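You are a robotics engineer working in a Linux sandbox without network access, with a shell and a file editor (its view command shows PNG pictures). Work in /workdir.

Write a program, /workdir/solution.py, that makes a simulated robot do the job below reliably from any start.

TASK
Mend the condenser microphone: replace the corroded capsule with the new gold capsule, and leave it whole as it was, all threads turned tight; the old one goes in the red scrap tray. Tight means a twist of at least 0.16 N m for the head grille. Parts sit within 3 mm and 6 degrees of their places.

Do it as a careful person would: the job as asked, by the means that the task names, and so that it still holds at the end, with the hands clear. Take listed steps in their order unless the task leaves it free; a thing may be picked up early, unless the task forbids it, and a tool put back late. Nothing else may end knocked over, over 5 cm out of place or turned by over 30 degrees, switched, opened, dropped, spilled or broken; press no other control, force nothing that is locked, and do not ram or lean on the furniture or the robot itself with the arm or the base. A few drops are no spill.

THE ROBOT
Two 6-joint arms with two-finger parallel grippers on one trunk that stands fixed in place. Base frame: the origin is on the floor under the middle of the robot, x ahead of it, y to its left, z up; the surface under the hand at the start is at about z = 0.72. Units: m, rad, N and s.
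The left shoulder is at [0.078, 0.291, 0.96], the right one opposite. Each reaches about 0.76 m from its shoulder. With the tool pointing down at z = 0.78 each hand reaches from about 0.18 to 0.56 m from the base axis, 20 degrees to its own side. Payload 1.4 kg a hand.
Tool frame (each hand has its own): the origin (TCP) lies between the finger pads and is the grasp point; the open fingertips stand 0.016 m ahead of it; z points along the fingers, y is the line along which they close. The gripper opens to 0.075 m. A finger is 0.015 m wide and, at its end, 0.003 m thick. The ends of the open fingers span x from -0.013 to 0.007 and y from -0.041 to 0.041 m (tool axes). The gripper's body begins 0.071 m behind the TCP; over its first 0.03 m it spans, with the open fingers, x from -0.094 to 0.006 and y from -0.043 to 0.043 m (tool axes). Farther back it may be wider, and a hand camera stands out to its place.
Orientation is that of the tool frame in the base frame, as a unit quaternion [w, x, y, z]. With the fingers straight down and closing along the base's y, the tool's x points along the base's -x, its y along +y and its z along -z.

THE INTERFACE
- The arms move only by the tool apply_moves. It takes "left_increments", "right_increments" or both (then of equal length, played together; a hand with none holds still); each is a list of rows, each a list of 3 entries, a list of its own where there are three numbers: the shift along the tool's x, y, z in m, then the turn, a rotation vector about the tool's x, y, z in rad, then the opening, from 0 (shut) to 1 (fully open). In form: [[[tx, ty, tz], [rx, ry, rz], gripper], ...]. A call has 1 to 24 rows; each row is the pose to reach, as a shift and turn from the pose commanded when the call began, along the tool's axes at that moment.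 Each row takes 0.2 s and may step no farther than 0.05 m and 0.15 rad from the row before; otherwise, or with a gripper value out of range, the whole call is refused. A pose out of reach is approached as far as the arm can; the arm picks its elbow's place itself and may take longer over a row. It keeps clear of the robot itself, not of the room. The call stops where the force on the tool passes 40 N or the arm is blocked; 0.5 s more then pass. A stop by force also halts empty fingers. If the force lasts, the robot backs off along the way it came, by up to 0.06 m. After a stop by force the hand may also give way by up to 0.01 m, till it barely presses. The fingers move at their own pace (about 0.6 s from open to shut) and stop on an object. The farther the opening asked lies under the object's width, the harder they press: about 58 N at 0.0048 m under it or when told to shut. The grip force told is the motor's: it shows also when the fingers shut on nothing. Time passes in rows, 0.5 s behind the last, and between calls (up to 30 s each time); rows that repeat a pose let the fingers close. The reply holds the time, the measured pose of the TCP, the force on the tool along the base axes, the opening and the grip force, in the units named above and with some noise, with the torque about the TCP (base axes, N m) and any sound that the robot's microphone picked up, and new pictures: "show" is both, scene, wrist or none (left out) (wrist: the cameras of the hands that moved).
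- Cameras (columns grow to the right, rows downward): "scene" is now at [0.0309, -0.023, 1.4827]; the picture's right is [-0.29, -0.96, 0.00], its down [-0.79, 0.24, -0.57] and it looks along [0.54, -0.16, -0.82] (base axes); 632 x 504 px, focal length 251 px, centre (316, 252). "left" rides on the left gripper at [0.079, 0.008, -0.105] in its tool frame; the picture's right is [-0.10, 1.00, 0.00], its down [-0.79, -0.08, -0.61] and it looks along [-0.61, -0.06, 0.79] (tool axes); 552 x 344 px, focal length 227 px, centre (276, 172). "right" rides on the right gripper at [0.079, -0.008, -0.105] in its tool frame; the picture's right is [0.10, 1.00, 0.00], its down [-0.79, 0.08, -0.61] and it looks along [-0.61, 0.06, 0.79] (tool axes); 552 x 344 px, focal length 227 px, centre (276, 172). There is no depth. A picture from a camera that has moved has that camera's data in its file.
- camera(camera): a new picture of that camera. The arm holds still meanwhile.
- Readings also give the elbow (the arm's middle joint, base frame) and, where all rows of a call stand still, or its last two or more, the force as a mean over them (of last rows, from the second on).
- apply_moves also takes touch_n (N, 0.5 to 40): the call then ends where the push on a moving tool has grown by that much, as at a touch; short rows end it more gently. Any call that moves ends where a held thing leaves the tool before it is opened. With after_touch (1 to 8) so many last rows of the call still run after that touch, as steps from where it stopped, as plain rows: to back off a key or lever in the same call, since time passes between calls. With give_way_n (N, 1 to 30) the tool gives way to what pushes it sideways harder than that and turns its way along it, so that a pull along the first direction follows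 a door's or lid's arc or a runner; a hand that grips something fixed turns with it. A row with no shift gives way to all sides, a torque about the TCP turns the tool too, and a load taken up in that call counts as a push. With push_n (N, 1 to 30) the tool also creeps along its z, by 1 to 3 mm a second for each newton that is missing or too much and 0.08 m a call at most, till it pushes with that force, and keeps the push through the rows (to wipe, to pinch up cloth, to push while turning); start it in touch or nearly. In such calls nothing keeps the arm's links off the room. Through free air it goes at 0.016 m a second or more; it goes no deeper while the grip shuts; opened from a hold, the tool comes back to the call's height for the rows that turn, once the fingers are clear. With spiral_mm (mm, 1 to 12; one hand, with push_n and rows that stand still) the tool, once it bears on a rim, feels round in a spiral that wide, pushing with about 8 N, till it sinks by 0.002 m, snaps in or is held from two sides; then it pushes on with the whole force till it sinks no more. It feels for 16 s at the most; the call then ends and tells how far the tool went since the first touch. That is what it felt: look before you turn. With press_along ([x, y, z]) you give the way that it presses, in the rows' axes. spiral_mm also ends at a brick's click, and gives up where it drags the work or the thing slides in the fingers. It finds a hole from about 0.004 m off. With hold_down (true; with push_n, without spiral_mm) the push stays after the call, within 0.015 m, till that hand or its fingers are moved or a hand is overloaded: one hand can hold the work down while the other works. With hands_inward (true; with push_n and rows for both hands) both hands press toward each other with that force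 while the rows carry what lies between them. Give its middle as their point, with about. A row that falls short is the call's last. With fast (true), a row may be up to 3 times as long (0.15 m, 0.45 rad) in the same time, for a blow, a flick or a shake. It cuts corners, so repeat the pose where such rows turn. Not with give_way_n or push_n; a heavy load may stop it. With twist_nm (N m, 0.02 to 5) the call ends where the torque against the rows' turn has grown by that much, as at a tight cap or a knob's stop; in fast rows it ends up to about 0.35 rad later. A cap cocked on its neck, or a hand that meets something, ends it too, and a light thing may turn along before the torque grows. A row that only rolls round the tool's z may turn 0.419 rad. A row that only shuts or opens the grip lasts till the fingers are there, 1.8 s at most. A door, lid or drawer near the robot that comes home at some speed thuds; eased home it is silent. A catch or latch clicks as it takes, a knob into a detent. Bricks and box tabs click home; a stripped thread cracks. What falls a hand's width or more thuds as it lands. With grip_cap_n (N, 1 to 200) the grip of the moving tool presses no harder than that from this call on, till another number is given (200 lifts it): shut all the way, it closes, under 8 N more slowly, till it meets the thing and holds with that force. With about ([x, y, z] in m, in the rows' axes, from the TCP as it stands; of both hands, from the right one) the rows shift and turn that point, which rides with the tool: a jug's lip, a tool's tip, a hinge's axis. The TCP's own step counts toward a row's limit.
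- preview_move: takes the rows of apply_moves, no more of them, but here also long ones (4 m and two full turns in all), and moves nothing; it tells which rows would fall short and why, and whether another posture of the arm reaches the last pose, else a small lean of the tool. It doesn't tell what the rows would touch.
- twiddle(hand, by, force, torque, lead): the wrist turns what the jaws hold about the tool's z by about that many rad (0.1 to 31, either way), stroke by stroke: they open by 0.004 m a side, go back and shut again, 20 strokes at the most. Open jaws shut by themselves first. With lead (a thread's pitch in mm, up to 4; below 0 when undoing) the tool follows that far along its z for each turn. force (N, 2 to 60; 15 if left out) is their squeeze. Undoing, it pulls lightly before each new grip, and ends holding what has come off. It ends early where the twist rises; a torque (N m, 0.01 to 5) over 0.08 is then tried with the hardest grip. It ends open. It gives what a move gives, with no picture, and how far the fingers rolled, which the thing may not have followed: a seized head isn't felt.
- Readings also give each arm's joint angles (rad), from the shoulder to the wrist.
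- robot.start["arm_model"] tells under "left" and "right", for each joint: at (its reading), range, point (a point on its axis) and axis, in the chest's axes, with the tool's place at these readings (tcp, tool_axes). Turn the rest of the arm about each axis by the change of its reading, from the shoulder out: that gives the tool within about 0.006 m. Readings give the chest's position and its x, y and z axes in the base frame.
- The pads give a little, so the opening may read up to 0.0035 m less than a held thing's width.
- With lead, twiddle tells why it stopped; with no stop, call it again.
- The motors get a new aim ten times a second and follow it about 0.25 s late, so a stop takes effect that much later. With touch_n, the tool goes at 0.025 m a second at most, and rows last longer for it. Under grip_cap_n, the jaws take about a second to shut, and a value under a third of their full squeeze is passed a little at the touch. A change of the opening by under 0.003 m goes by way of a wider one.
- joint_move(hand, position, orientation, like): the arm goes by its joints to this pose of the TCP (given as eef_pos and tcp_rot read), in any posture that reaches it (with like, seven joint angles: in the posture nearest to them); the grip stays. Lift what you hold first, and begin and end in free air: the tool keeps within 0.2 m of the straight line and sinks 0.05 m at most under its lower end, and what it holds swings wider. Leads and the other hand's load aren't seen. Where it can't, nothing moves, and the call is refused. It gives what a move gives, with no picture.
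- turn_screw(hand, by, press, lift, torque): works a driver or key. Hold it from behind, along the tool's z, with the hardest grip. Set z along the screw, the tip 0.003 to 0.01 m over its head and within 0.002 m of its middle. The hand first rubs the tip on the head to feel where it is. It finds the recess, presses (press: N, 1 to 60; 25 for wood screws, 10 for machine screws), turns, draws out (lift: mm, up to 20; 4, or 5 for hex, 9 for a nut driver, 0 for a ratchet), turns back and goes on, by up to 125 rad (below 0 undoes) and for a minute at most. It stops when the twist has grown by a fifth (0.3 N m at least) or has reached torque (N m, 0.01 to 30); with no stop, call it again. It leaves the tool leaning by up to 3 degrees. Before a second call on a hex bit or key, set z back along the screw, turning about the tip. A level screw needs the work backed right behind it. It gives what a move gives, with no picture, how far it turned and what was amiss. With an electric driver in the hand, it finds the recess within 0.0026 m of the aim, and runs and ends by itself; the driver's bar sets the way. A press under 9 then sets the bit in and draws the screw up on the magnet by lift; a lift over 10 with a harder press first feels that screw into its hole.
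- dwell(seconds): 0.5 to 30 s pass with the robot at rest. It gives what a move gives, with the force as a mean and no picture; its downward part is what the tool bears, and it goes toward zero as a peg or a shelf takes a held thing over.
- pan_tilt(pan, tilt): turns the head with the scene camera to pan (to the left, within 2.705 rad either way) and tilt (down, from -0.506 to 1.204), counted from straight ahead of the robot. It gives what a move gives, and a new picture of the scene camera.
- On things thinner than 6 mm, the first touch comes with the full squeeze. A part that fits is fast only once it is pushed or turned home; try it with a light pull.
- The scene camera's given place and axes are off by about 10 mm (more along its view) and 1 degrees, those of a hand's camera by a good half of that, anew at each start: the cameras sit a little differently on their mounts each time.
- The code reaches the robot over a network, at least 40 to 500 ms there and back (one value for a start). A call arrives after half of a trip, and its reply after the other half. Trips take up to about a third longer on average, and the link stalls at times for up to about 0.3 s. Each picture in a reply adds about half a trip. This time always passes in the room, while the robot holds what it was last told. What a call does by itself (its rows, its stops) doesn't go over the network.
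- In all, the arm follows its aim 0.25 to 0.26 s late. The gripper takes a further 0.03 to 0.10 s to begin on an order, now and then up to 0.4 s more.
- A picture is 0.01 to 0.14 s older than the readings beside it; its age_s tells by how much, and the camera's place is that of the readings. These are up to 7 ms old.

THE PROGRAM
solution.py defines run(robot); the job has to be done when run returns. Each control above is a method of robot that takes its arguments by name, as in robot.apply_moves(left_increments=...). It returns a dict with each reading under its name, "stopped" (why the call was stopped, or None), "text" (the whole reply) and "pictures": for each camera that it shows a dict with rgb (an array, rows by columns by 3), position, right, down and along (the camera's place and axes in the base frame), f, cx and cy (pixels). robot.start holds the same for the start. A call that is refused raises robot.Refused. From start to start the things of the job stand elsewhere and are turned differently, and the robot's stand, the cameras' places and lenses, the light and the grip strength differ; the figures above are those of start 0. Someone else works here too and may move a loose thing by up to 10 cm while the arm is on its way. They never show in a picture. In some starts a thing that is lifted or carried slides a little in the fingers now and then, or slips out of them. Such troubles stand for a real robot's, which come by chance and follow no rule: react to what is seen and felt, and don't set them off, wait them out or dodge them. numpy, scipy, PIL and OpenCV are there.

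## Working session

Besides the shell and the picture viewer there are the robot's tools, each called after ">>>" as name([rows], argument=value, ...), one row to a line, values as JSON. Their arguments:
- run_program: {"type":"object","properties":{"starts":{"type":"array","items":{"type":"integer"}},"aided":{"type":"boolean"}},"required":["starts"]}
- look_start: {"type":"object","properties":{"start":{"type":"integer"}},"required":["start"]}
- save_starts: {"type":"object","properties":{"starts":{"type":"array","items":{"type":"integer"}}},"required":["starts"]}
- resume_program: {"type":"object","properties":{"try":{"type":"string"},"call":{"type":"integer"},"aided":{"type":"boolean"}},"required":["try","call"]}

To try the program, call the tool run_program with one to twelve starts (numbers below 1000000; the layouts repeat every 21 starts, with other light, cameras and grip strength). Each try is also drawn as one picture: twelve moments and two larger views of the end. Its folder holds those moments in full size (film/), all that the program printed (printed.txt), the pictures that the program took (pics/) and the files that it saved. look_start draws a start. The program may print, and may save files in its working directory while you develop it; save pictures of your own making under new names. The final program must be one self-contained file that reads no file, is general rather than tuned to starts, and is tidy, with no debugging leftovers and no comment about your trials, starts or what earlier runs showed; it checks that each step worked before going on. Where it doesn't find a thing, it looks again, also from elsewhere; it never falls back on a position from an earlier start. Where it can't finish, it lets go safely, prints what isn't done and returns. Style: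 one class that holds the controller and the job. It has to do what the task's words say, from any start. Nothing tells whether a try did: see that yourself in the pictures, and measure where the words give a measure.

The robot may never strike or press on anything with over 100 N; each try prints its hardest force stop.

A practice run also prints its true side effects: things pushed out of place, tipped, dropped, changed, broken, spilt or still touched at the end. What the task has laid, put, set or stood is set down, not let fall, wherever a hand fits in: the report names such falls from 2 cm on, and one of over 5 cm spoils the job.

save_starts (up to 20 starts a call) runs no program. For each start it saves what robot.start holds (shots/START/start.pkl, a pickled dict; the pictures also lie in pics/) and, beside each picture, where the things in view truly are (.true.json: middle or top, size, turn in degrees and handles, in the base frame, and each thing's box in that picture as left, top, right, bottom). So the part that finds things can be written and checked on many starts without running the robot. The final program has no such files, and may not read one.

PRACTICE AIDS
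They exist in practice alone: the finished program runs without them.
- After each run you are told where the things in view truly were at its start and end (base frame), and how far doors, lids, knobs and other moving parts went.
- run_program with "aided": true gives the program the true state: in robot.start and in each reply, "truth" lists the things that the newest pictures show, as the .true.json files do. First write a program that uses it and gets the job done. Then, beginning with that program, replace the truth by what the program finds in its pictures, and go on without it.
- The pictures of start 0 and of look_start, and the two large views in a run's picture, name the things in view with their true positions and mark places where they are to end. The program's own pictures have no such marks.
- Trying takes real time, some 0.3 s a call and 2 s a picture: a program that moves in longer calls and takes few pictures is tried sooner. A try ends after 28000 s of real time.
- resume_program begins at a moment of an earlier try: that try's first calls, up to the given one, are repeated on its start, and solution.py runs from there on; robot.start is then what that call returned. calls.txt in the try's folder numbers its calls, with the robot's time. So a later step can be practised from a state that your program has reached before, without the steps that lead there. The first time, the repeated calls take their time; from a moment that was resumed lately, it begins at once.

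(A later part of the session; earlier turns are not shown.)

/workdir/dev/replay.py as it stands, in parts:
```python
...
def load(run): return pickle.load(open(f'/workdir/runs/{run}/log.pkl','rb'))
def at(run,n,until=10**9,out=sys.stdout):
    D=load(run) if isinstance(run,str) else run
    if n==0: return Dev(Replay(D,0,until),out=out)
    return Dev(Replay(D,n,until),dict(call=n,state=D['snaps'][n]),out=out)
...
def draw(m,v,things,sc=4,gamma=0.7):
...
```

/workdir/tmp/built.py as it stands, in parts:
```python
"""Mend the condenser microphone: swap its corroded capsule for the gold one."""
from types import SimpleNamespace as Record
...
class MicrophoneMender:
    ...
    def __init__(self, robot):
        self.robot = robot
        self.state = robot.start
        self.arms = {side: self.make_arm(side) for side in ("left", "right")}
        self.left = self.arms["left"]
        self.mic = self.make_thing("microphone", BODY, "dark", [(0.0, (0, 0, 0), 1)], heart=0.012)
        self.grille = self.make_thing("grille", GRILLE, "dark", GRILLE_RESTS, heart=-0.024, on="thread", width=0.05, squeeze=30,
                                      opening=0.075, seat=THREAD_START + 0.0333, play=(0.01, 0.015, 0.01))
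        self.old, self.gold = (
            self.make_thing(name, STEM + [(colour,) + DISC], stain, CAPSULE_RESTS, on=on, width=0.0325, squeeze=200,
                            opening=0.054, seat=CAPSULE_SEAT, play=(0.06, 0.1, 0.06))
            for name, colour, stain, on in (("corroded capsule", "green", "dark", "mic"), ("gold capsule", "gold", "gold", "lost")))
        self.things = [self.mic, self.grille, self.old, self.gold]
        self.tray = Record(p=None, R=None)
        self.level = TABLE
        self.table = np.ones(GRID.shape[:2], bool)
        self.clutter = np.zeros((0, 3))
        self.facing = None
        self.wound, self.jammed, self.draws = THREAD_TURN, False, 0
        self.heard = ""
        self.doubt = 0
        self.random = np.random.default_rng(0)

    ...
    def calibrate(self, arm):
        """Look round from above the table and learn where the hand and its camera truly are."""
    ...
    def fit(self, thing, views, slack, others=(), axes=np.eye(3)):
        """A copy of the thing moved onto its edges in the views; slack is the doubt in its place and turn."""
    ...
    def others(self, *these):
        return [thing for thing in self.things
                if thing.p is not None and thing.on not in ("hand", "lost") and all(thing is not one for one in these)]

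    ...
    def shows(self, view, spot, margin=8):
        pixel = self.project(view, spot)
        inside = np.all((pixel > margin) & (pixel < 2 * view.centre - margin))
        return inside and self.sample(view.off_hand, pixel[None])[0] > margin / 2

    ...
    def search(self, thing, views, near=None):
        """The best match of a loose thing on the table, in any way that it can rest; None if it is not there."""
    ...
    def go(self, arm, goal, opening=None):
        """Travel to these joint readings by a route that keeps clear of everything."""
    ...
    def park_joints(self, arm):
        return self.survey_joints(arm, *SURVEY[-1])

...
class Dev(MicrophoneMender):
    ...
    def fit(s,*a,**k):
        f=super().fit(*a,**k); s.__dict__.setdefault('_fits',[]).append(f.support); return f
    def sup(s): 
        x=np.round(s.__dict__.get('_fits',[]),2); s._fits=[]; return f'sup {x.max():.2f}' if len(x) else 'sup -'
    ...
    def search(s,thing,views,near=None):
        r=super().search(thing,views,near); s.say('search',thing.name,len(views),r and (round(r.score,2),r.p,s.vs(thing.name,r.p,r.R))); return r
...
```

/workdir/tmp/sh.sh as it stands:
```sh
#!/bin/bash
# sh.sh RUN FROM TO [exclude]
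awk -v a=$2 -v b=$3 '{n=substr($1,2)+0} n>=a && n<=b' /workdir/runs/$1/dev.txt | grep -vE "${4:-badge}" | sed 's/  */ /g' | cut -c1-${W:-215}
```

View /workdir/runs/029_start57/film.png

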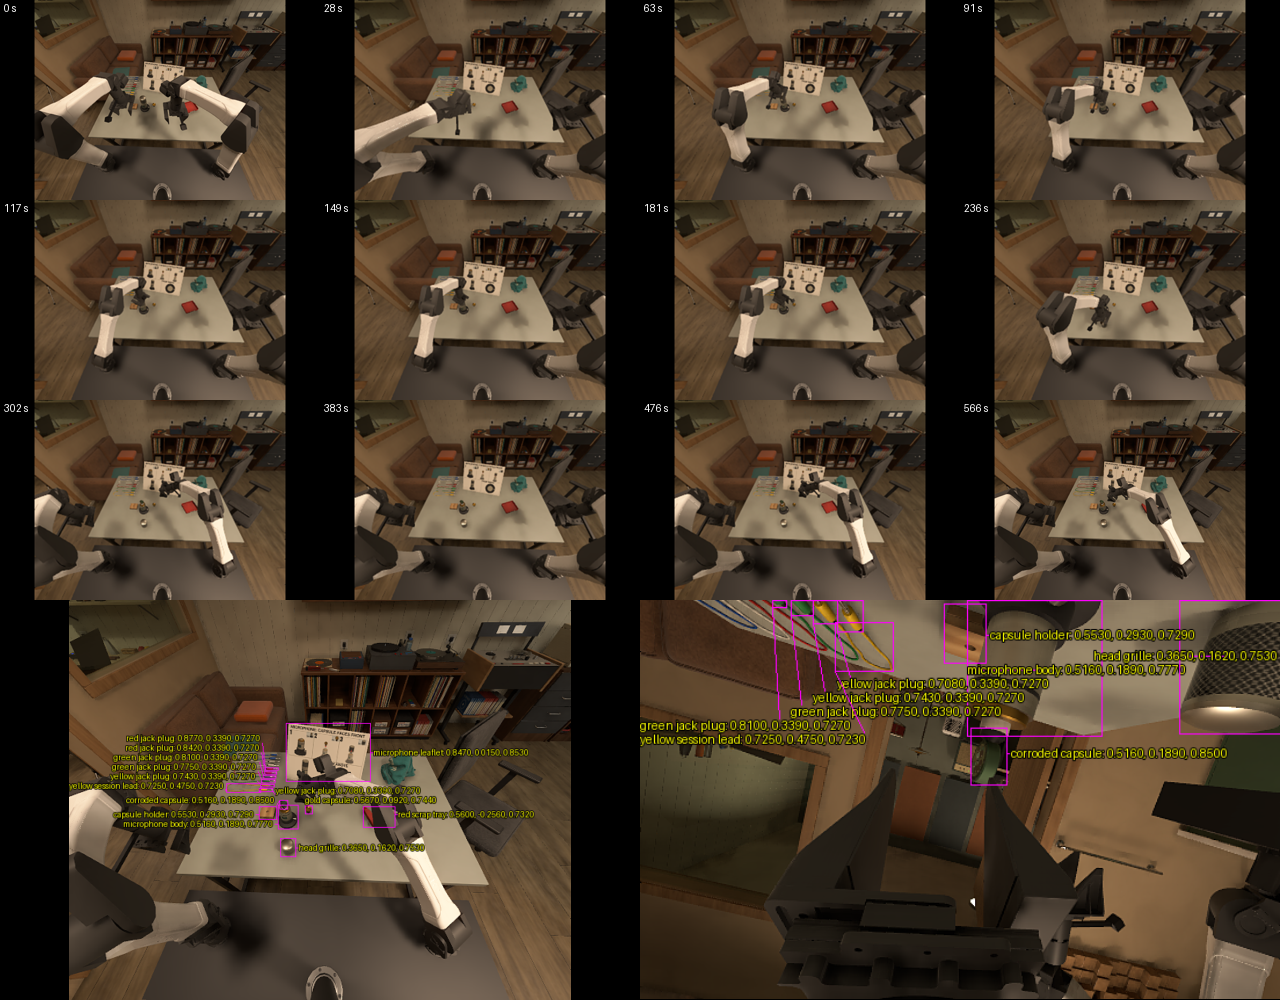

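```bash
cd /workdir; for r in runs/02[5-9]*; do echo "$r: $(grep -E 'plan (left|right)|plan_halfway|search microphone 13' $r/dev.txt | sed -E 's/np.float64//; s/array//g; s/  +/ /g; s/corroded capsule/old/; s/gold capsule/gold/' | cut -c1-110 | head -9 | sed 's/^/\n   /' | tr -d '\n' | sed 's/   \[/\n   [/g')"; done 2>&1 | head -170
```

```text
runs/025_start3: 
runs/026_start3: 
runs/027_start3: 
runs/028_start15: 
   [14 t=41] search microphone 13 ((0.75), ([0.5552, 0.181 , 0.7137]), 'T[0.542, 0.181, 0.777] y-103.0 t0 d[13.4 
runs/028_start21: 
   [14 t=41] search microphone 13 ((0.77), ([0.3396, 0.1273, 0.7183]), 'T[0.328, 0.123, 0.777] y-42.0 t0 d[12.4 4
   [62 t=168] plan left old in_tray ((3.03), ([-0.002, 0. , 0.004]), ([-0.2 , 0. , -0.98])) 5.4s
   [62 t=168] plan right old in_tray ((0.64), ([-0.002, 0. , 0.004]), ([-0.34, 0. , -0.94])) 0.2s
   [76 t=215] search microphone 13 ((0.74), ([0.3347, 0.1219, 0.7193]), 'T[0.329, 0.124, 0.777] y-41.0 t0 d[ 6.2 
   [96 t=267] plan left gold in_socket ((1.26), ([-0.002, 0. , 0.004]), ([-0.05, 0. , -1. ])) 0.3s
   [118 t=315] plan left grille on_boss ((0.96), ([-0.044, 0. , -0.009]), ([ 0., 0., -1.])) 0.3s
   [135 t=359] plan left grille on_boss ((0.68), ([-0.044, 0. , -0.009]), ([ 0., 0., -1.])) 0.2s
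   [162 t=440] plan left grille on_boss None 0.5s
   [162 t=440] plan right grille on_boss None 1.0s
runs/028_start32: 
   [14 t=47] search microphone 13 ((0.69), ([0.5176, 0.1435, 0.7163]), 'T[0.519, 0.148, 0.777] y-58.0 t0 d[-0.6 -
   [74 t=222] plan left old in_tray ((2.92), ([-0.002, 0. , 0.004]), ([-0.2 , 0. , -0.98])) 1.9s
   [74 t=222] plan right old in_tray ((1.18), ([-0.002, 0. , 0.004]), ([-0.72, 0. , -0.7 ])) 0.2s
   [88 t=271] search microphone 13 ((0.75), ([0.5082, 0.1488, 0.7165]), 'T[0.519, 0.149, 0.777] y-57.0 t0 d[-10.2
   [95 t=298] plan left old in_tray ((3.24), ([-0.002, 0. , 0.004]), ([-0.2 , 0. , -0.98])) 4.4s
   [95 t=298] plan right old in_tray ((1.49), ([-0.002, 0. , 0.004]), ([-0.81, 0. , -0.58])) 0.4s
   [99 t=310] plan left old in_tray ((3.26), ([-0.002, 0. , 0.004]), ([-0.2 , 0. , -0.98])) 3.8s
   [99 t=310] plan right old in_tray ((2.9), ([-0.002, 0. , 0.004]), ([-0.8 , -0.2 , -0.57])) 0.6s
   [124 t=384] plan left old in_tray None 5.1s
runs/028_start35: 
   [14 t=41] search microphone 13 ((0.81), ([0.3084, 0.174 , 0.7222]), 'T[0.323, 0.179, 0.777] y-76.0 t0 d[-14.1 
   [71 t=191] plan left old in_tray ((0.64), ([-0.002, 0. , 0.004]), ([ 0.1, 0. , -1. ])) 0.3s
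   [90 t=230] plan left gold in_socket ((8.83), ([-0.002, 0. , 0.011]), ([-0.95, 0. , -0.32])) 0.7s
   [90 t=230] plan right gold in_socket None 0.2s
   [117 t=300] plan left gold in_socket ((0.81), ([-0.002, 0. , 0.004]), ([-0.05, 0. , -1. ])) 0.1s
   [139 t=354] plan left grille on_boss ((0.63), ([-0.044, 0. , -0.009]), ([ 0., 0., -1.])) 0.2s
runs/028_start40: 
   [14 t=43] search microphone 13 ((0.64), ([0.5056, 0.0872, 0.7155]), 'T[0.516, 0.084, 0.777] y-71.0 t0 d[-9.6 3
   [77 t=220] plan left old in_tray ((0.68), ([-0.002, 0. , 0.004]), ([-0.05, 0. , -1. ])) 0.2s
   [96 t=261] plan left gold in_socket ((0.63), ([-0.002, 0. , 0.004]), ([-0.34, 0. , -0.94])) 0.1s
   [123 t=333] plan left grille on_boss ((0.64), ([-0.044, 0. , -0.009]), ([ 0., 0., -1.])) 0.2s
   [139 t=374] plan left grille on_boss None 1.4s
   [139 t=374] plan right grille on_boss None 1.0s
   [139 t=374] plan_halfway grille 
   [173 t=481] search microphone 13 ((0.71), ([0.4936, 0.0889, 0.7155]), 'T[0.493, 0.097, 0.777] y-68.0 t0 d[ 1.1
   [179 t=500] plan left grille on_boss ((0.99), ([-0.044, 0. , -0.009]), ([ 0., 0., -1.])) 0.3s
runs/028_start41: 
   [14 t=41] search microphone 13 ((0.94), ([0.3523, 0.1614, 0.7216]), 'T[0.37, 0.159, 0.777] y-144.0 t0 d[-17.1 
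   [62 t=165] plan left old in_tray ((1.13), ([-0.002, 0. , 0.004]), ([-0.05, 0. , -1. ])) 0.6s
   [83 t=210] plan left gold in_socket ((0.49), ([-0.002, 0. , 0.004]), ([-0.34, 0. , -0.94])) 0.1s
   [105 t=259] plan left grille on_boss ((0.71), ([-0.044, 0. , -0.009]), ([ 0., 0., -1.])) 0.3s
runs/028_start47: 
   [14 t=43] search microphone 13 ((0.76), ([0.4795, 0.0372, 0.7223]), 'T[0.5, 0.049, 0.777] y-96.0 t0 d[-20. -11
   [41 t=122] plan left grille aside ((0.58), ([-0.008, 0. , 0.004]), ([-0.3 , 0. , -0.96])) 1.0s
runs/028_start48: 
   [14 t=44] search microphone 13 ((0.69), ([0.4775, 0.1063, 0.7153]), 'T[0.476, 0.1, 0.777] y-58.0 t0 d[ 2.1 6.5
   [62 t=184] plan left old in_tray None 1.9s
   [62 t=184] plan right old in_tray ((1.09), ([-0.002, 0. , 0.004]), ([-0.72, 0. , -0.7 ])) 0.5s
   [76 t=231] search microphone 13 ((0.61), ([0.4811, 0.0954, 0.7145]), 'T[0.476, 0.101, 0.777] y-57.0 t0 d[ 5.7 
   [85 t=262] plan left old in_tray None 2.7s
   [85 t=262] plan right old in_tray ((1.49), ([-0.002, 0. , 0.004]), ([-0.81, 0. , -0.58])) 0.7s
   [107 t=318] plan left gold in_socket ((4.36), ([-0.002, 0. , 0.004]), ([-0.05, -0.39, -0.92])) 1.3s
   [107 t=318] plan right gold in_socket None 0.1s
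   [134 t=391] plan left grille on_boss ((0.67), ([-0.044, 0. , -0.009]), ([ 0., 0., -1.])) 0.2s
runs/029_start49: 
   [14 t=43] search microphone 13 ((0.8), ([0.4459, 0.1648, 0.7204]), 'T[0.432, 0.168, 0.777] y-85.0 t0 d[13.9 -3
   [64 t=186] plan left grille aside ((0.98), ([-0.008, 0. , 0.004]), ([-0.3 , 0. , -0.96])) 2.3s
   [84 t=244] plan left old in_tray ((0.84), ([-0.002, 0. , 0.004]), ([ 0.1, 0. , -1. ])) 0.2s
   [104 t=292] plan left gold in_socket ((0.86), ([-0.002, 0. , 0.004]), ([-0.05, 0. , -1. ])) 0.1s
   [161 t=467] plan left grille on_boss ((0.68), ([-0.044, 0. , -0.009]), ([ 0., 0., -1.])) 0.2s
runs/029_start51: 
   [14 t=49] search microphone 13 ((0.78), ([0.4064, 0.1451, 0.7186]), 'T[0.393, 0.142, 0.777] y-80.0 t0 d[13.7 3
   [60 t=187] plan left old in_tray ((0.97), ([-0.002, 0. , 0.004]), ([-0.05, 0. , -1. ])) 0.5s
   [77 t=227] plan left gold in_socket ((3.1), ([-0.002, 0. , 0.011]), ([-0.05, 0. , -1. ])) 0.8s
   [77 t=227] plan right gold in_socket ((3.26), ([-0.002, 0. , 0.004]), ([-0.7 , -0.2 , -0.68])) 2.1s
   [102 t=300] plan left grille on_boss ((0.69), ([-0.044, 0. , -0.009]), ([ 0., 0., -1.])) 0.2s
   [112 t=328] plan left grille on_boss ((0.83), ([-0.044, 0. , -0.009]), ([ 0., 0., -1.])) 0.3s
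runs/029_start54: 
   [14 t=41] search microphone 13 ((0.73), ([0.4436, 0.1327, 0.7151]), 'T[0.431, 0.137, 0.777] y-145.0 t0 d[13.2 
   [62 t=171] plan left old in_tray ((0.81), ([-0.002, 0. , 0.004]), ([-0.05, 0. , -1. ])) 0.3s
   [81 t=208] plan left gold in_socket ((0.57), ([-0.002, 0. , 0.004]), ([-0.34, 0. , -0.94])) 0.1s
   [106 t=272] plan left grille on_boss ((0.67), ([-0.044, 0. , -0.009]), ([ 0., 0., -1.])) 0.2s
runs/029_start55: 
   [14 t=42] search microphone 13 ((0.67), ([0.4875, 0.215 , 0.7151]), 'T[0.494, 0.219, 0.777] y-44.0 t0 d[-5.7 -
runs/029_start57: 
   [14 t=47] search microphone 13 ((0.68), ([0.5556, 0.1827, 0.7157]), 'T[0.542, 0.181, 0.777] y-103.0 t0 d[13.8 
   [78 t=237] plan left old in_tray None 3.2s
   [78 t=237] plan right old in_tray ((2.94), ([-0.002, 0. , 0.004]), ([-0.87, -0.2 , -0.44])) 0.5s
   [92 t=289] search microphone 13 None
   [105 t=332] plan left old in_tray None 3.1s
   [105 t=332] plan right old in_tray ((2.91), ([-0.002, 0. , 0.004]), ([-0.87, -0.2 , -0.44])) 0.4s
   [119 t=375] plan left old in_tray None 3.5s
   [119 t=375] plan right old in_tray ((2.92), ([-0.002, 0. , 0.004]), ([-0.87, -0.2 , -0.44])) 0.5s
   [133 t=418] plan left old in_tray None 3.5s
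runs/029_start58: 
   [14 t=48] search microphone 13 ((0.71), ([0.4965, 0.1464, 0.7198]), 'T[0.512, 0.148, 0.777] y-99.0 t0 d[-15. -
   [62 t=192] plan left old in_tray ((0.55), ([-0.002, 0. , 0.004]), ([-0.2 , 0. , -0.98])) 0.3s
   [81 t=236] plan left gold in_socket ((0.37), ([-0.002, 0. , 0.004]), ([-0.34, 0. , -0.94])) 0.2s
   [107 t=305] plan left gold in_socket ((0.5), ([-0.002, 0. , 0.004]), ([-0.2 , 0. , -0.98])) 0.1s
   [132 t=372] plan left gold in_socket ((0.55), ([-0.002, 0. , 0.004]), ([-0.2 , 0. , -0.98])) 0.2s
   [157 t=435] plan left grille on_boss ((0.73), ([-0.044, 0. , -0.009]), ([ 0., 0., -1.])) 0.2s
runs/029_start59: 
   [14 t=41] search microphone 13 ((0.76), ([0.507 , 0.1045, 0.7146]), 'T[0.499, 0.104, 0.777] y-47.0 t0 d[ 8.7 0
   [64 t=182] plan left old in_tray ((1.27), ([-0.002, 0. , 0.004]), ([-0.2 , 0. , -0.98])) 0.6s
   [86 t=232] plan left gold in_socket ((2.28), ([-0.002, 0. , 0.011]), ([-0.19, -0.2 , -0.96])) 0.8s
   [112 t=302] plan left grille on_boss ((0.71), ([-0.044, 0. , -0.009]), ([ 0., 0., -1.])) 0.3s
runs/029_start60: 
   [14 t=42] search microphone 13 ((0.74), ([0.4827, 0.2675, 0.7151]), 'T[0.5, 0.27, 0.777] y-61.0 t0 d[-16.2 -2.
   [62 t=169] plan left old in_tray ((2.15), ([-0.002, 0. , 0.004]), ([-0.2 , 0. , -0.98])) 1.9s
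   [84 t=221] plan left gold in_socket ((2.63), ([-0.002, 0. , 0.004]), ([-0.2 , 0. , -0.98])) 1.1s
   [84 t=221] plan right gold in_socket ((7.15), ([-0.002, 0. , 0.011]), ([-0.75, 0.39, -0.54])) 1.0s
   [115 t=308] plan left grille on_boss ((0.66), ([-0.044, 0. , -0.009]), ([ 0., 0., -1.])) 0.2s
runs/029_start64: 
   [14 t=45] search microphone 13 ((0.77), ([0.4684, 0.2725, 0.7163]), 'T[0.478, 0.27, 0.777] y-90.0 t0 d[-8.7 2.
   [61 t=174] plan left old in_tray ((0.55), ([-0.002, 0. , 0.004]), ([-0.2 , 0. , -0.98])) 0.4s
   [81 t=222] plan left gold in_socket ((0.65), ([-0.002, 0. , 0.004]), ([-0.34, 0. , -0.94])) 0.1s
   [109 t=303] plan left grille on_boss ((0.79), ([-0.044, 0. , -0.009]), ([ 0., 0., -1.])) 0.3s
runs/029_start65: 
   [14 t=42] search microphone 13 ((0.78), ([0.4795, 0.1213, 0.7163]), 'T[0.483, 0.123, 0.777] y-139.0 t0 d[-3.4 
   [74 t=200] plan left old in_tray ((0.59), ([-0.002, 0. , 0.004]), ([-0.05, 0. , -1. ])) 0.3s
   [93 t=240] plan left gold in_socket ((2.52), ([-0.002, 0. , 0.011]), ([-0.19, 0.2 , -0.96])) 0.6s
   [93 t=240] plan right gold in_socket ((7.31), ([-0.002, 0. , 0.011]), ([ 0.08, -0.56, -0.82])) 0.8s
   [140 t=355] plan left grille on_boss ((0.68), ([-0.044, 0. , -0.009]), ([ 0., 0., -1.])) 0.3s
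runs/029_start67: 
   [14 t=43] search microphone 13 ((0.91), ([0.4098, 0.1898, 0.7167]), 'T[0.416, 0.192, 0.777] y-97.0 t0 d[-5.3 -
   [61 t=172] plan left old in_tray ((0.64), ([-0.002, 0. , 0.004]), ([-0.2 , 0. , -0.98])) 0.2s
   [80 t=212] plan left gold in_socket ((3.0), ([-0.002, 0. , 0.011]), ([-0.34, 0. , -0.94])) 0.7s
   [80 t=212] plan right gold in_socket ((7.73), ([-0.002, 0. , 0.011]), ([-0.28, 0.56, -0.78])) 0.4s
   [105 t=279] plan left grille on_boss ((0.75), ([-0.044, 0. , -0.009]), ([ 0., 0., -1.])) 0.3s
   [115 t=304] plan left grille on_boss ((0.75), ([-0.044, 0. , -0.009]), ([ 0., 0., -1.])) 0.2s
runs/029_start68: 
   [14 t=44] search microphone 13 ((0.72), ([0.4795, 0.038 , 0.7224]), 'T[0.5, 0.049, 0.777] y-96.0 t0 d[-20.1 -1
   [85 t=238] plan left old in_tray None 2.5s
   [85 t=238] plan right old in_tray ((0.82), ([-0.002, 0. , 0.004]), ([-0.48, 0. , -0.88])) 0.3s
   [99 t=286] search microphone 13 ((0.68), ([0.4923, 0.0562, 0.7213]), 'T[0.484, 0.059, 0.777] y-95.0 t0 d[ 8.3 
   [122 t=352] plan left gold in_socket ((0.8), ([-0.002, 0. , 0.004]), ([-0.34, 0. , -0.94])) 0.2s
   [147 t=419] plan left gold in_socket ((0.58), ([-0.002, 0. , 0.004]), ([-0.2 , 0. , -0.98])) 0.1s
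   [198 t=564] plan left grille on_boss ((0.68), ([-0.044, 0. , -0.009]), ([ 0., 0., -1.])) 0.3s
```

```bash
cd /workdir; cat > tmp/f2.py <<'E'
import sys; sys.path.insert(0,'/workdir/dev')
from replay import *
D=load('029_start57'); s=at(D,78)
arm=s.arms['right']
s.go(s.left,s.park_joints(s.left))
views=s.calibrate(arm)
print('mic',s.mic.p,'offs',arm.offsets)
print([s.shows(v,s.mic.p) for v in views])
L=s.level
for rise in (0,-.01,.01,-.02,.02,-.03,.03):
    s.level=L+rise; s.sup(); r=s.search(s.mic,views,near=s.mic.p); print(rise,s.sup())
s.level=L
f=s.fit(s.mic,views,[0.02]*3+[0.005]*3,s.others(s.mic)); print(f.p-s.mic.p,f.support)
ims=[cv2.resize(draw(s,v,[s.mic,s.old],2),None,fx=.5,fy=.5,interpolation=cv2.INTER_AREA) for v in views[:9]]
cv2.imwrite('tmp/a.png',np.vstack([np.hstack(ims[i:i+3]) for i in (0,3,6)]))
E
python tmp/f2.py
```

```text
[79 t=245] go    p [0.2516 0.4498 0.9719] z [ 0.175  0.004 -0.985] dq [-16 -21 -18  19 -21 -20] roll -0.606 F [0.5, -0.7, -2.4] w 0.0703
mic [0.5313 0.1878 0.7146] offs [-0.      0.0036  0.0069  0.0538 -0.0174 -0.0947]
[np.False_, np.False_, np.True_, np.True_, np.True_, np.True_, np.True_, np.False_, np.False_, np.True_, np.False_, np.False_, np.True_]
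[92 t=289] search microphone 13 None
0 sup 0.45
[92 t=289] search microphone 13 None
-0.01 sup 0.24
[92 t=289] search microphone 13 (np.float64(0.51), array([0.4943, 0.1835, 0.7265]), 'T[0.516, 0.189, 0.777] y-102.0 t0 d[-21.9  -6.4   6. ] yaw-0 tilt0.9')
0.01 sup 0.51
[92 t=289] search microphone 13 None
-0.02 sup 0.21
[92 t=289] search microphone 13 None
0.02 sup 0.47
[92 t=289] search microphone 13 None
-0.03 sup 0.19
[92 t=289] search microphone 13 None
0.03 sup 0.22
[-0.0006  0.001   0.001 ] 0.1002251234021655
```

View /workdir/tmp/a.png

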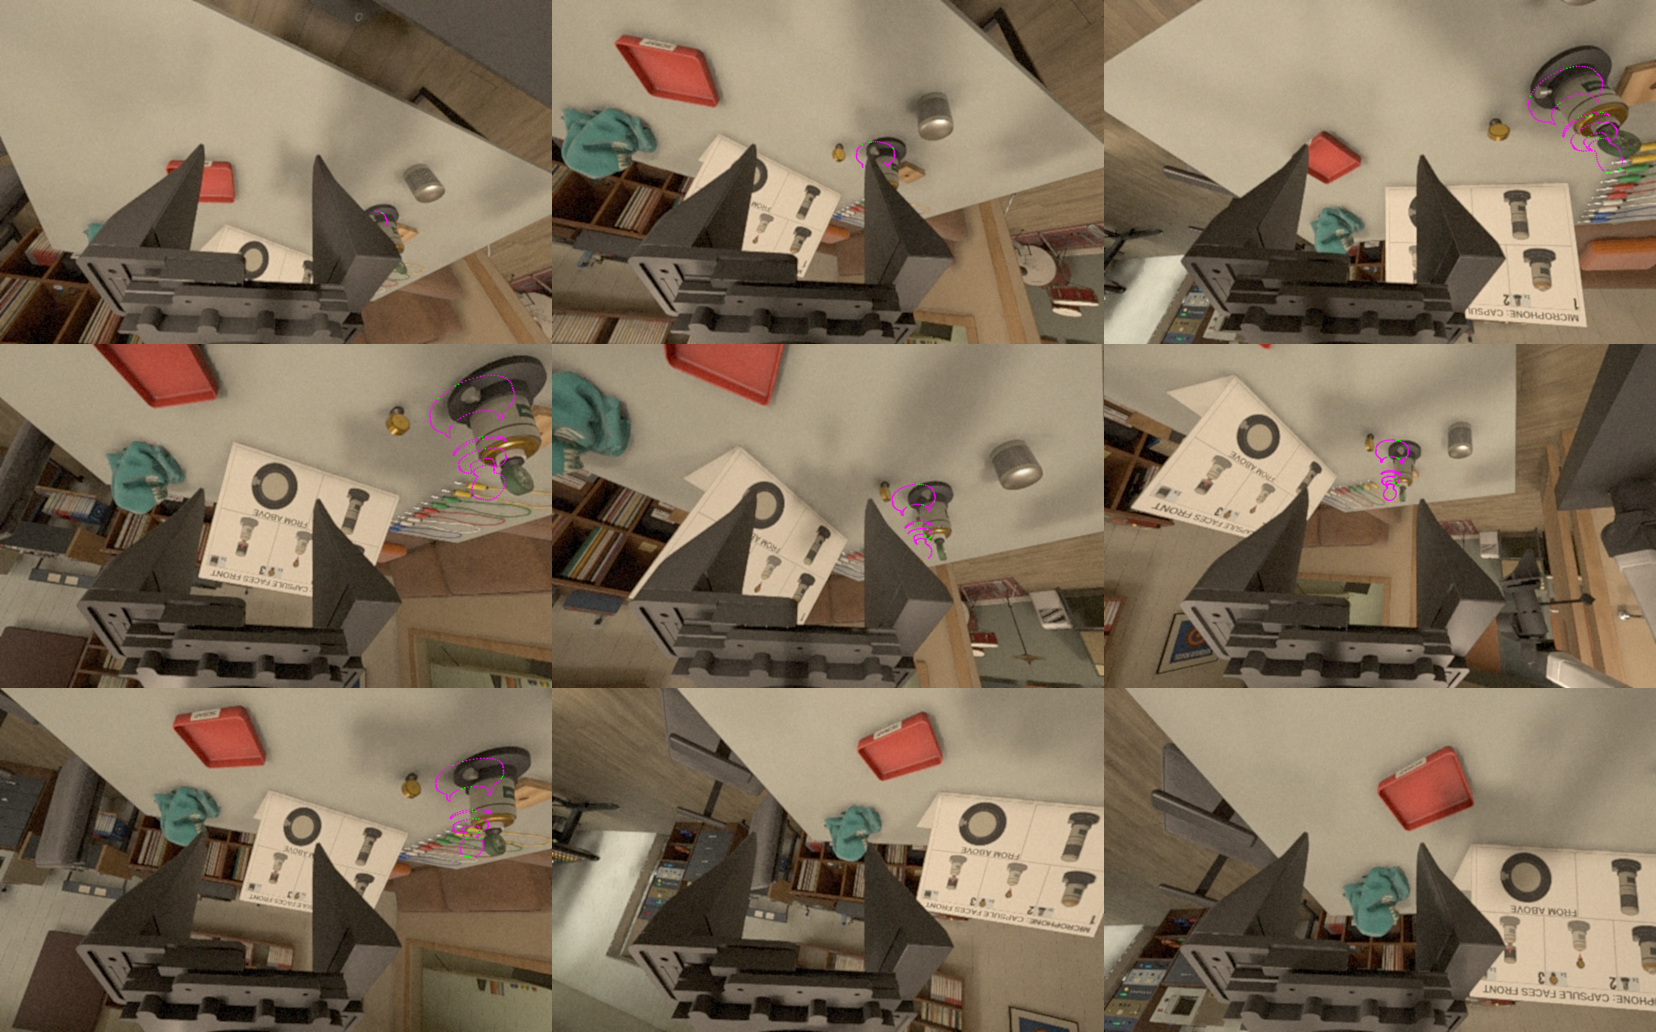

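```bash
cd /workdir; tmp/sh.sh 029_start49 50 84; echo; tmp/sh.sh 029_start49 104 161
```

```text
[50 t=157] screw 0.0 p [0.4038 0.1792 0.8453] z [-0.004 -0.005 -1. ] dq [ 1 -3 1 -13 7 45] roll -0.045 F [2.2, 0.1, -0.6] w 0.0492
[53 t=160] comes_free True p [0.4054 0.1788 0.851 ] z [ 0.011 -0.012 -1. ] dq [ 0 -32 -4 -1 1 -11] roll -0.037 F [2.5, -1.0, -1.9] w 0.0492
[54 t=163] > apply_moves stopped in row 8 (left hand): the held thing left the tool; the commanded pose is now the measured one
[54 t=163] !! Setback the left arm was stopped: stopped in row 8 (left hand): the held thing left the tool; the commanded pose is now the measured one
[54 t=163] retreat
[54 t=163] == ADVANCE [('micr', 'table', False), ('gril', 'hand', False), ('corr', 'mic', False), ('gold', 'table', False)] cpu 10
[54 t=163] set_down left 
[55 t=166] !! Setback the grille slipped out of the fingers
[55 t=166] retreat
[57 t=170] lift 0.06 False p [0.3563 0.0312 0.8588] z [ 0.03 -0.041 -0.999] dq [ 3 -12 -26 35 2 -2] roll -0.035 F [0.7, -0.7, -0.7] w 0.0749
[58 t=173] lift 0.0611 True p [0.3577 0.0301 0.911 ] z [ 0.032 -0.043 -0.999] dq [ -2 -15 -25 31 0 -3] roll -0.035 F [1.8, -2.0, 0.4] w 0.0749
[58 t=173] == ADVANCE [('micr', 'table', False), ('gril', 'lost', False), ('corr', 'mic', False), ('gold', 'table', False)] cpu 11
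[58 t=173] find grille
[59 t=176] go 0.075 p [0.2699 0.2173 0.966 ] z [ 0.13 -0.042 -0.991] dq [ -5 -22 -5 6 18 20] roll 0.115 F [2.2, -1.6, 2.5] w 0.0749
[61 t=180] go 0.075 p [0.3604 0.0301 0.9676] z [ 0.257 0.138 -0.956] dq [ 4 25 -60 57 13 15] roll 1.31 F [-3.3, 3.9, -1.2] w 0.0749
[63 t=185] go 0.075 p [0.419 0.4203 0.9588] z [ 0.186 -0.262 -0.947] dq [ -7 -29 -15 10 -17 -19] roll -1.238 F [3.7, 1.2, 0.8] w 0.0749
[64 t=186] search grille 3 None
[64 t=186] search grille 3 None
[64 t=186] track microphone True sup 0.64 moved [ 0.7 3.9 -1.7] T[0.431, 0.168, 0.777] y-83.0 t0 d[14.6 -1.2 -2.6] yaw0 tilt0.5
[64 t=186] rider grille True sup 0.79 rel [ 12.5 1. 133.5] T[0.442, 0.17, 0.853] y21.0 t14 d[15.5 -2.1 -1.5] yaw-0 tilt12.7
[64 t=186] == ADVANCE [('micr', 'table', False), ('gril', 'mic', False), ('corr', 'mic', False), ('gold', 'table', False)] cpu 16
[64 t=186] plan left grille aside (np.float64(0.98), array([-0.008, 0. , 0.004]), array([-0.3 , 0. , -0.96])) 2.3s
[64 t=186] pick left grille 
[65 t=196] go 0.075 p [0.4414 0.182 0.9312] z [ 0.053 -0.152 -0.987] dq [ 1 9 -19 -2 14 9] roll -0.133 F [-5.1, 2.7, -1.0] w 0.0749
[66 t=197] track microphone True sup 0.74 moved [-0.5 -3.8 1.9] T[0.431, 0.168, 0.777] y-83.0 t0 d[15. -4.9 -0.7] yaw-0 tilt0.4
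[66 t=197] rider grille True sup 0.88 rel [ 10.9 1.3 132.9] T[0.442, 0.17, 0.853] y21.0 t14 d[15.3 -5.5 -0.4] yaw-0 tilt14.5
[67 t=201] come_down 0.075 p [0.4525 0.1698 0.8515] z [ 0.037 -0.151 -0.988] dq [ 6 -11 -13 22 5 0] roll -0.099 F [0.9, -0.5, 0.3] w 0.0749
[68 t=202] track microphone True sup 0.89 moved [ 0.2 -0.1 0.8] T[0.431, 0.168, 0.777] y-83.0 t0 d[14.9 -4.8 0.1] yaw-0 tilt0.3
[68 t=202] rider grille True sup 0.70 rel [ 10.2 1.4 133.8] T[0.442, 0.17, 0.853] y21.0 t14 d[14.2 -5. 1.4] yaw-0 tilt13.3
[70 t=213] settle 0.0018 2 miss [-0.5 -1.1 3. ] p [0.4491 0.1695 0.8546] z [ 0.046 -0.15 -0.988] dq [ 4 -19 -11 19 2 1] roll -0.098 F [3.3, -0.9, 0.8] w 0.0749
[71 t=214] track microphone True sup 0.88 moved [ 0.3 0.9 -0.1] T[0.431, 0.168, 0.777] y-83.0 t0 d[15.2 -3.9 0. ] yaw-0 tilt0.4
[71 t=214] rider grille True sup 0.62 rel [ 10.4 1.4 133.8] T[0.442, 0.17, 0.853] y21.0 t14 d[14.6 -4. 1.3] yaw-0 tilt13.1
[72 t=220] settle 0.0018 2 miss [ 1. -0.5 2.1] p [0.4479 0.17 0.8553] z [ 0.05 -0.143 -0.989] dq [ 2 -17 -19 24 0 2] roll -0.1 F [0.6, -0.1, -1.3] w 0.0749
[73 t=221] track microphone True sup 0.86 moved [-0.1 0.4 0.3] T[0.431, 0.168, 0.777] y-83.0 t0 d[15.1 -3.5 0.4] yaw-0 tilt0.4
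[73 t=221] rider grille True sup 0.63 rel [ 10.3 1.3 133.6] T[0.442, 0.17, 0.853] y21.0 t14 d[14.5 -3.7 1.5] yaw-0 tilt13.1
[74 t=224] grasp grille p [0.4481 0.17 0.8553] z [ 0.05 -0.143 -0.989] dq [ 3 -17 -18 24 0 2] roll -0.1 F [-1.0, 0.1, 0.4] w 0.0535
[75 t=227] lift 0.075 p [0.4483 0.1693 0.9231] z [ 0.042 -0.139 -0.989] dq [ 0 -29 -25 34 -1 0] roll -0.099 F [0.7, -0.8, -1.9] w 0.0535
[76 t=228] hold grille sup 0.71 [-9.1 -0.1 1.6] up [-0.27 0.004 -0.963] T[0.442, 0.17, 0.922] y21.0 t13 d[14.8 -4.5 0.6] yaw-0 tilt12.5
[76 t=228] set_down left 
[77 t=232] go p [0.3765 0.0243 0.8198] z [ 0.199 -0.207 -0.958] dq [ 6 6 0 0 12 17] roll -0.096 F [1.5, 0.0, 1.0] w 0.0535
[77 t=232] land left table
[78 t=235] come_down 0.045 p [0.3726 0.0277 0.7591] z [ 0.186 -0.191 -0.964] dq [ 5 -16 -18 19 8 9] roll -0.087 F [0.6, 0.2, -1.0] w 0.0535
[79 t=235] hold grille sup 0.65 [-9.3 -0.2 1.9] up [-0.271 0.001 -0.963] T[0.367, 0.026, 0.759] y-2.0 t1 d[12.1 -5.3 0.8] yaw-23 tilt0.3
[80 t=238] lower 0.0094 p [0.3704 0.0296 0.7539] z [ 0.176 -0.181 -0.968] dq [ 5 19 -16 16 7 8] roll -0.087 F [-4.0, 3.8, 4.6] w 0.0535
[82 t=240] let_go table 0.07 p [0.3712 0.0295 0.7544] z [ 0.176 -0.184 -0.967] dq [ 5 -16 -15 22 3 2] roll -0.088 F [-1.7, 1.2, -0.3] w 0.0706
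[83 t=243] lift 0.075 p [0.3615 0.0402 0.829 ] z [ 0.186 -0.192 -0.964] dq [ 2 -19 -4 25 0 0] roll -0.091 F [1.0, -0.7, 0.3] w 0.0706
[84 t=244] track grille True sup 0.82 moved [ 0.3 1.2 -0.6] T[0.365, 0.028, 0.753] y-2.0 t0 d[12.8 -4.1 1.1] yaw-23 tilt0.3
[84 t=244] == ADVANCE [('micr', 'table', False), ('gril', 'table', False), ('corr', 'mic', False), ('gold', 'table', False)] cpu 23
[84 t=244] plan left corroded capsule in_tray (np.float64(0.84), array([-0.002, 0. , 0.004]), array([ 0.1, 0. , -1. ])) 0.2s
[84 t=244] pick left corroded capsule 

[104 t=292] lies_in_tray -> True
[104 t=292] == ADVANCE [('micr', 'table', False), ('gril', 'table', False), ('corr', 'tray', True), ('gold', 'table', False)] cpu 26
[104 t=292] plan left gold capsule in_socket (np.float64(0.86), array([-0.002, 0. , 0.004]), array([-0.05, 0. , -1. ])) 0.1s
[104 t=292] pick left gold capsule 
[105 t=297] go 0.054 p [0.5357 0.1685 0.8225] z [ 0.047 0.02 -0.999] dq [ -3 15 -39 44 14 13] roll 1.161 F [-6.8, 0.7, -0.1] w 0.0535
[106 t=298] track gold capsule True sup 0.95 moved [ 1.4 0.6 -0.1] T[0.524, 0.179, 0.744] y-30.0 t0 d[15.5 -1.1 0.7] yaw150 tilt0.6
[107 t=301] come_down 0.06 p [0.5376 0.1711 0.7575] z [ 0.02 0.028 -0.999] dq [ -6 -14 -2 15 6 11] roll 1.21 F [-3.9, 0.7, 0.2] w 0.0535
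[108 t=302] track gold capsule True sup 0.95 moved [ 0.5 -0.1 -0.4] T[0.524, 0.179, 0.744] y-30.0 t0 d[15.9 -1.3 0.3] yaw150 tilt0.9
[110 t=312] settle 0.0018 2 miss [2.1 0.5 3.6] p [0.5368 0.1755 0.7521] z [ 0.01 0.032 -0.999] dq [ 0 -16 -7 19 1 2] roll 1.213 F [0.5, -0.5, 0.4] w 0.0535
[111 t=313] track gold capsule True sup 0.96 moved [-0.3 -1.1 -0. ] T[0.524, 0.179, 0.744] y-30.0 t0 d[15.6 -2.4 0.3] yaw150 tilt1.2
[112 t=318] settle 0.0018 2 miss [ 0.9 -0. 1.3] p [0.5378 0.1749 0.7544] z [ 0.008 0.029 -1. ] dq [ 0 -15 -8 19 2 0] roll 1.211 F [-3.0, 0.2, 0.1] w 0.0535
[113 t=319] track gold capsule True sup 0.95 moved [ 0.5 0.4 -0.3] T[0.524, 0.179, 0.744] y-30.0 t0 d[16.1 -2. 0. ] yaw150 tilt1.4
[114 t=321] grasp gold capsule p [0.5382 0.1751 0.7546] z [ 0.009 0.029 -1. ] dq [ 1 -15 -6 19 1 1] roll 1.21 F [-2.3, 0.6, -0.5] w 0.0324
[115 t=324] lift 0.06 p [0.5361 0.1761 0.8096] z [ 0.001 0.03 -1. ] dq [ 2 -19 -19 25 3 1] roll 1.21 F [2.2, -0.6, -1.0] w 0.0324
[116 t=325] hold gold capsule sup 0.91 [-2.2 -0.2 2.3] up [-0.041 0.001 -0.999] T[0.521, 0.18, 0.799] y-30.0 t0 d[16.4 -2. 0.8] yaw150 tilt1.1
[116 t=325] plug_in left 
[116 t=325] approach_mic left 0.045 0.113
[117 t=329] go p [0.4495 0.1684 0.9156] z [ 0.083 0.004 -0.997] dq [ 8 20 -20 45 -12 -9] roll 0.408 F [-0.1, 0.2, 0.9] w 0.0324
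[118 t=330] hold gold capsule sup 0.88 [-2. -0.1 2.1] up [-0.041 0.002 -0.999] T[0.438, 0.173, 0.906] y-82.0 t3 d[13.9 -4.5 0.1] yaw97 tilt2.4
[118 t=330] track microphone True sup 0.91 moved [-0.2 -1.6 -0.1] T[0.431, 0.168, 0.777] y-83.0 t0 d[13.7 -4.5 0.5] yaw-0 tilt0.2
[119 t=332] come_down 0.027 p [0.4419 0.1676 0.879 ] z [ 0.041 0.01 -0.999] dq [ 7 -3 -24 25 -5 -6] roll 0.407 F [-0.6, 0.1, 0.3] w 0.0324
[119 t=332] enter left 0.113
[121 t=342] settle 0.002 2 miss [ 1.2 -1.1 1.7] p [0.4436 0.1641 0.8753] z [ 0.056 -0.001 -0.998] dq [ 2 -16 -19 23 0 -1] roll 0.401 F [0.0, -0.1, -0.5] w 0.0324
[122 t=343] hold gold capsule sup 0.87 [-2.1 -0.1 2.3] up [-0.045 -0.003 -0.999] T[0.431, 0.167, 0.865] y-83.0 t2 d[14.9 -2.8 0.6] yaw96 tilt0.6
[122 t=343] track microphone True sup 0.92 moved [1.3 1.1 0.1] T[0.431, 0.168, 0.777] y-83.0 t0 d[14.8 -3.4 0.7] yaw0 tilt0.2
[127 t=369] trim 0.113 foot [ 6.2 -2.1 121.1] miss [ 3.81 -1.34] p [0.4486 0.1627 0.8759] z [ 0.078 -0.002 -0.997] dq [ 1 -15 -15 24 1 -1] roll 0.401 F [-0.7, 0.6, -0.7] w 0.0324
[128 t=371] lower 0.0141 foot [ 3.6 -0.7 112.2] p [0.4468 0.1639 0.8671] z [ 0.054 0.005 -0.999] dq [ 2 21 -12 20 1 0] roll 0.401 F [-5.4, 1.3, 2.3] w 0.0324
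[129 t=373] press 2 foot [ 3.8 -0.5 112.3] p [0.4471 0.1641 0.8672] z [ 0.054 0.005 -0.999] dq [ 3 18 -9 14 2 -1] roll 0.401 F [-2.4, 0.7, 2.6] w 0.0324
[130 t=378] wiggle foot [ 3.9 -0.5 112.3] p [0.4472 0.164 0.8671] z [ 0.053 0.006 -0.999] dq [ 3 17 -7 12 2 -1] roll 0.401 F [-4.4, 1.3, 1.1] w 0.0324
[131 t=380] press 4 foot [ 4. -0.5 112.1] p [0.4473 0.164 0.867 ] z [ 0.053 0.005 -0.999] dq [ 2 29 -6 7 5 0] roll 0.401 F [-2.9, 1.7, 4.5] w 0.0324
[132 t=382] lift 0.014 p [0.4485 0.1628 0.8794] z [ 0.051 0.004 -0.999] dq [ 1 -26 -7 22 2 0] roll 0.401 F [3.6, -1.4, 0.7] w 0.0324
[133 t=383] hold gold capsule sup 0.89 [-2. -0.1 2.3] up [-0.042 -0. -0.999] T[0.436, 0.167, 0.869] y-84.0 t1 d[14.7 -3.9 0.7] yaw96 tilt0.5
[133 t=383] track microphone True sup 0.93 moved [ 0.4 -0.3 -0.1] T[0.431, 0.168, 0.777] y-83.0 t0 d[15.1 -3.8 0.6] yaw0 tilt0.2
[133 t=383] enter left 0.113
[134 t=388] settle 0.002 2 miss [-0.4 0.8 -2.2] p [0.4463 0.1629 0.8793] z [ 0.073 -0.007 -0.997] dq [ 0 -11 -16 24 1 3] roll 0.41 F [-1.1, 0.8, -0.4] w 0.0324
[135 t=389] hold gold capsule sup 0.89 [-2. -0.1 2.2] up [-0.04 0.002 -0.999] T[0.434, 0.166, 0.87] y-83.0 t3 d[14.6 -3.1 -0.1] yaw97 tilt2.1
[135 t=389] track microphone True sup 0.93 moved [-0.3 0.3 -0.2] T[0.431, 0.168, 0.777] y-83.0 t0 d[14.9 -3.5 0.3] yaw0 tilt0.1
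[136 t=395] settle 0.002 2 miss [ 1.6 -0.8 1. ] p [0.4443 0.1647 0.8758] z [ 0.058 -0.001 -0.998] dq [ 1 -12 -22 23 0 6] roll 0.406 F [-3.5, 1.1, -2.5] w 0.0324
[137 t=396] hold gold capsule sup 0.87 [-2. -0.1 2.3] up [-0.045 -0.001 -0.999] T[0.432, 0.168, 0.866] y-83.0 t2 d[14.6 -3.1 0.2] yaw97 tilt0.8
[137 t=396] track microphone True sup 0.94 moved [0.2 0.4 0.4] T[0.431, 0.168, 0.777] y-83.0 t0 d[15.1 -3.2 0.8] yaw0 tilt0.1
[142 t=422] trim 0.113 foot [ 7.6 -2.8 121.5] miss [ 5.06 -2.04] p [0.4501 0.1624 0.8764] z [ 0.082 -0.01 -0.997] dq [ 0 -11 -19 28 0 6] roll 0.407 F [-1.4, 0.8, -1.3] w 0.0324
[143 t=424] lower 0.0145 foot [ 4.6 -1.8 112.1] p [0.4479 0.1631 0.867 ] z [ 0.058 -0.002 -0.998] dq [ 0 26 -17 25 0 5] roll 0.407 F [-2.1, 1.2, 3.3] w 0.0324
[144 t=426] press 2 foot [ 4.6 -1.9 112.1] p [0.448 0.1631 0.867 ] z [ 0.058 -0.002 -0.998] dq [ 1 23 -14 15 3 5] roll 0.407 F [-2.4, 0.5, 3.6] w 0.0324
[145 t=431] wiggle foot [ 4.8 -1.7 112. ] p [0.4482 0.1633 0.867 ] z [ 0.057 -0.002 -0.998] dq [ 1 22 -13 14 3 5] roll 0.407 F [-4.3, 1.7, 2.1] w 0.0324
[146 t=432] press 4 foot [ 4.7 -1.8 111.9] p [0.4481 0.1632 0.8669] z [ 0.057 -0.001 -0.998] dq [ 0 33 -9 7 5 5] roll 0.407 F [-3.4, 2.0, 5.0] w 0.0324
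[147 t=434] lift 0.014 p [0.4471 0.1635 0.8767] z [ 0.053 -0. -0.999] dq [ 1 -16 -31 34 1 5] roll 0.407 F [4.7, -0.7, -0.9] w 0.0324
[148 t=435] hold gold capsule sup 0.87 [-1.9 -0.1 2.2] up [-0.044 -0.004 -0.999] T[0.434, 0.167, 0.866] y-83.0 t1 d[14.4 -3.1 0.6] yaw96 tilt0.3
[148 t=435] track microphone True sup 0.93 moved [-0.1 -0.3 -0.2] T[0.431, 0.168, 0.777] y-83.0 t0 d[15. -3.4 0.6] yaw0 tilt0.1
[148 t=435] enter left 0.113
[149 t=441] settle 0.002 2 miss [-1.4 0.2 -0.6] p [0.4473 0.1638 0.8776] z [ 0.073 -0.007 -0.997] dq [ 1 -13 -16 25 -1 1] roll 0.414 F [-0.2, 0.2, -0.9] w 0.0324
[150 t=442] hold gold capsule sup 0.89 [-1.9 -0.1 2.1] up [-0.039 0.002 -0.999] T[0.435, 0.167, 0.868] y-83.0 t3 d[14.6 -3.2 0.1] yaw97 tilt2.2
[150 t=442] track microphone True sup 0.94 moved [0.2 0.2 0.1] T[0.431, 0.168, 0.777] y-83.0 t0 d[15.2 -3.3 0.7] yaw0 tilt0.2
[151 t=447] settle 0.002 2 miss [ 1.2 -0.1 2.5] p [0.4448 0.1642 0.8746] z [ 0.055 0.002 -0.998] dq [ 0 -19 -18 22 -2 -1] roll 0.414 F [1.5, 0.0, -0.5] w 0.0324
[152 t=448] hold gold capsule sup 0.86 [-2.1 -0.1 2.3] up [-0.045 -0.002 -0.999] T[0.432, 0.168, 0.865] y-83.0 t2 d[15.1 -3.7 -0.1] yaw97 tilt0.6
[152 t=448] track microphone True sup 0.92 moved [-0.3 -0.7 -0.2] T[0.431, 0.168, 0.777] y-83.0 t0 d[14.8 -3.9 0.5] yaw0 tilt0.2
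[152 t=448] trim 0.113 foot [ 1.6 0.1 119.8] miss [-0.43 0.72] p [0.4448 0.1642 0.8746] z [ 0.055 0.002 -0.998] dq [ 0 -19 -18 22 -2 -1] roll 0.414 F [2.1, -1.4, -0.9] w 0.0324
[153 t=450] lower 0.0128 foot [ -0.8 1.5 111.1] p [0.4432 0.1654 0.8659] z [ 0.032 0.009 -0.999] dq [ 2 18 -14 18 -1 -1] roll 0.414 F [-3.4, 1.0, 1.7] w 0.0324
[154 t=452] press 2 foot [ -0.6 1.7 110.9] p [0.4434 0.1656 0.8657] z [ 0.032 0.009 -0.999] dq [ 1 17 -12 14 1 1] roll 0.414 F [-3.6, 1.3, 0.2] w 0.0324
[155 t=457] wiggle foot [ -0.5 0.5 108.5] p [0.4436 0.1644 0.8633] z [ 0.03 0.009 -1. ] dq [ -1 11 -11 17 2 0] roll 0.415 F [-4.2, 1.8, -1.2] w 0.0324
[156 t=459] press 4 foot [ -0.7 0.8 106. ] p [0.4435 0.1647 0.8608] z [ 0.025 0.009 -1. ] dq [ 2 22 -8 7 5 2] roll 0.414 F [-2.3, 1.1, 2.6] w 0.0324
[157 t=461] > apply_moves heard: snap
[157 t=461] press 6 foot [ -0.1 1.1 104.6] p [0.4441 0.1649 0.8594] z [ 0.025 0.01 -1. ] dq [ 1 35 -1 -4 6 2] roll 0.414 F [-3.6, 2.0, 5.3] w 0.0324
[159 t=464] let_go mic 0.054 p [0.4441 0.1644 0.8603] z [ 0.028 0.007 -1. ] dq [ 0 -13 -19 24 0 1] roll 0.414 F [0.4, -0.2, -0.2] w 0.0535
[160 t=466] lift 0.04 p [0.4454 0.1649 0.8996] z [ 0.032 0.005 -0.999] dq [ 4 -21 -13 27 0 2] roll 0.414 F [0.7, 0.1, -0.8] w 0.0535
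[161 t=467] track microphone True sup 0.89 moved [-0.4 1.1 0.1] T[0.431, 0.168, 0.777] y-83.0 t0 d[14.7 -2.8 0.6] yaw-0 tilt0.2
[161 t=467] rider gold capsule True sup 0.95 rel [ 0.4 -0. 137. ] T[0.431, 0.168, 0.85] y-83.0 t0 d[15.2 -2.6 0.6] yaw97 tilt1.1
[161 t=467] == ADVANCE [('micr', 'table', False), ('gril', 'table', False), ('corr', 'tray', True), ('gold', 'mic', np.True_)] cpu 32
[161 t=467] plan left grille on_boss (np.float64(0.68), array([-0.044, 0. , -0.009]), array([ 0., 0., -1.])) 0.2s
[161 t=467] pick left grille 
```

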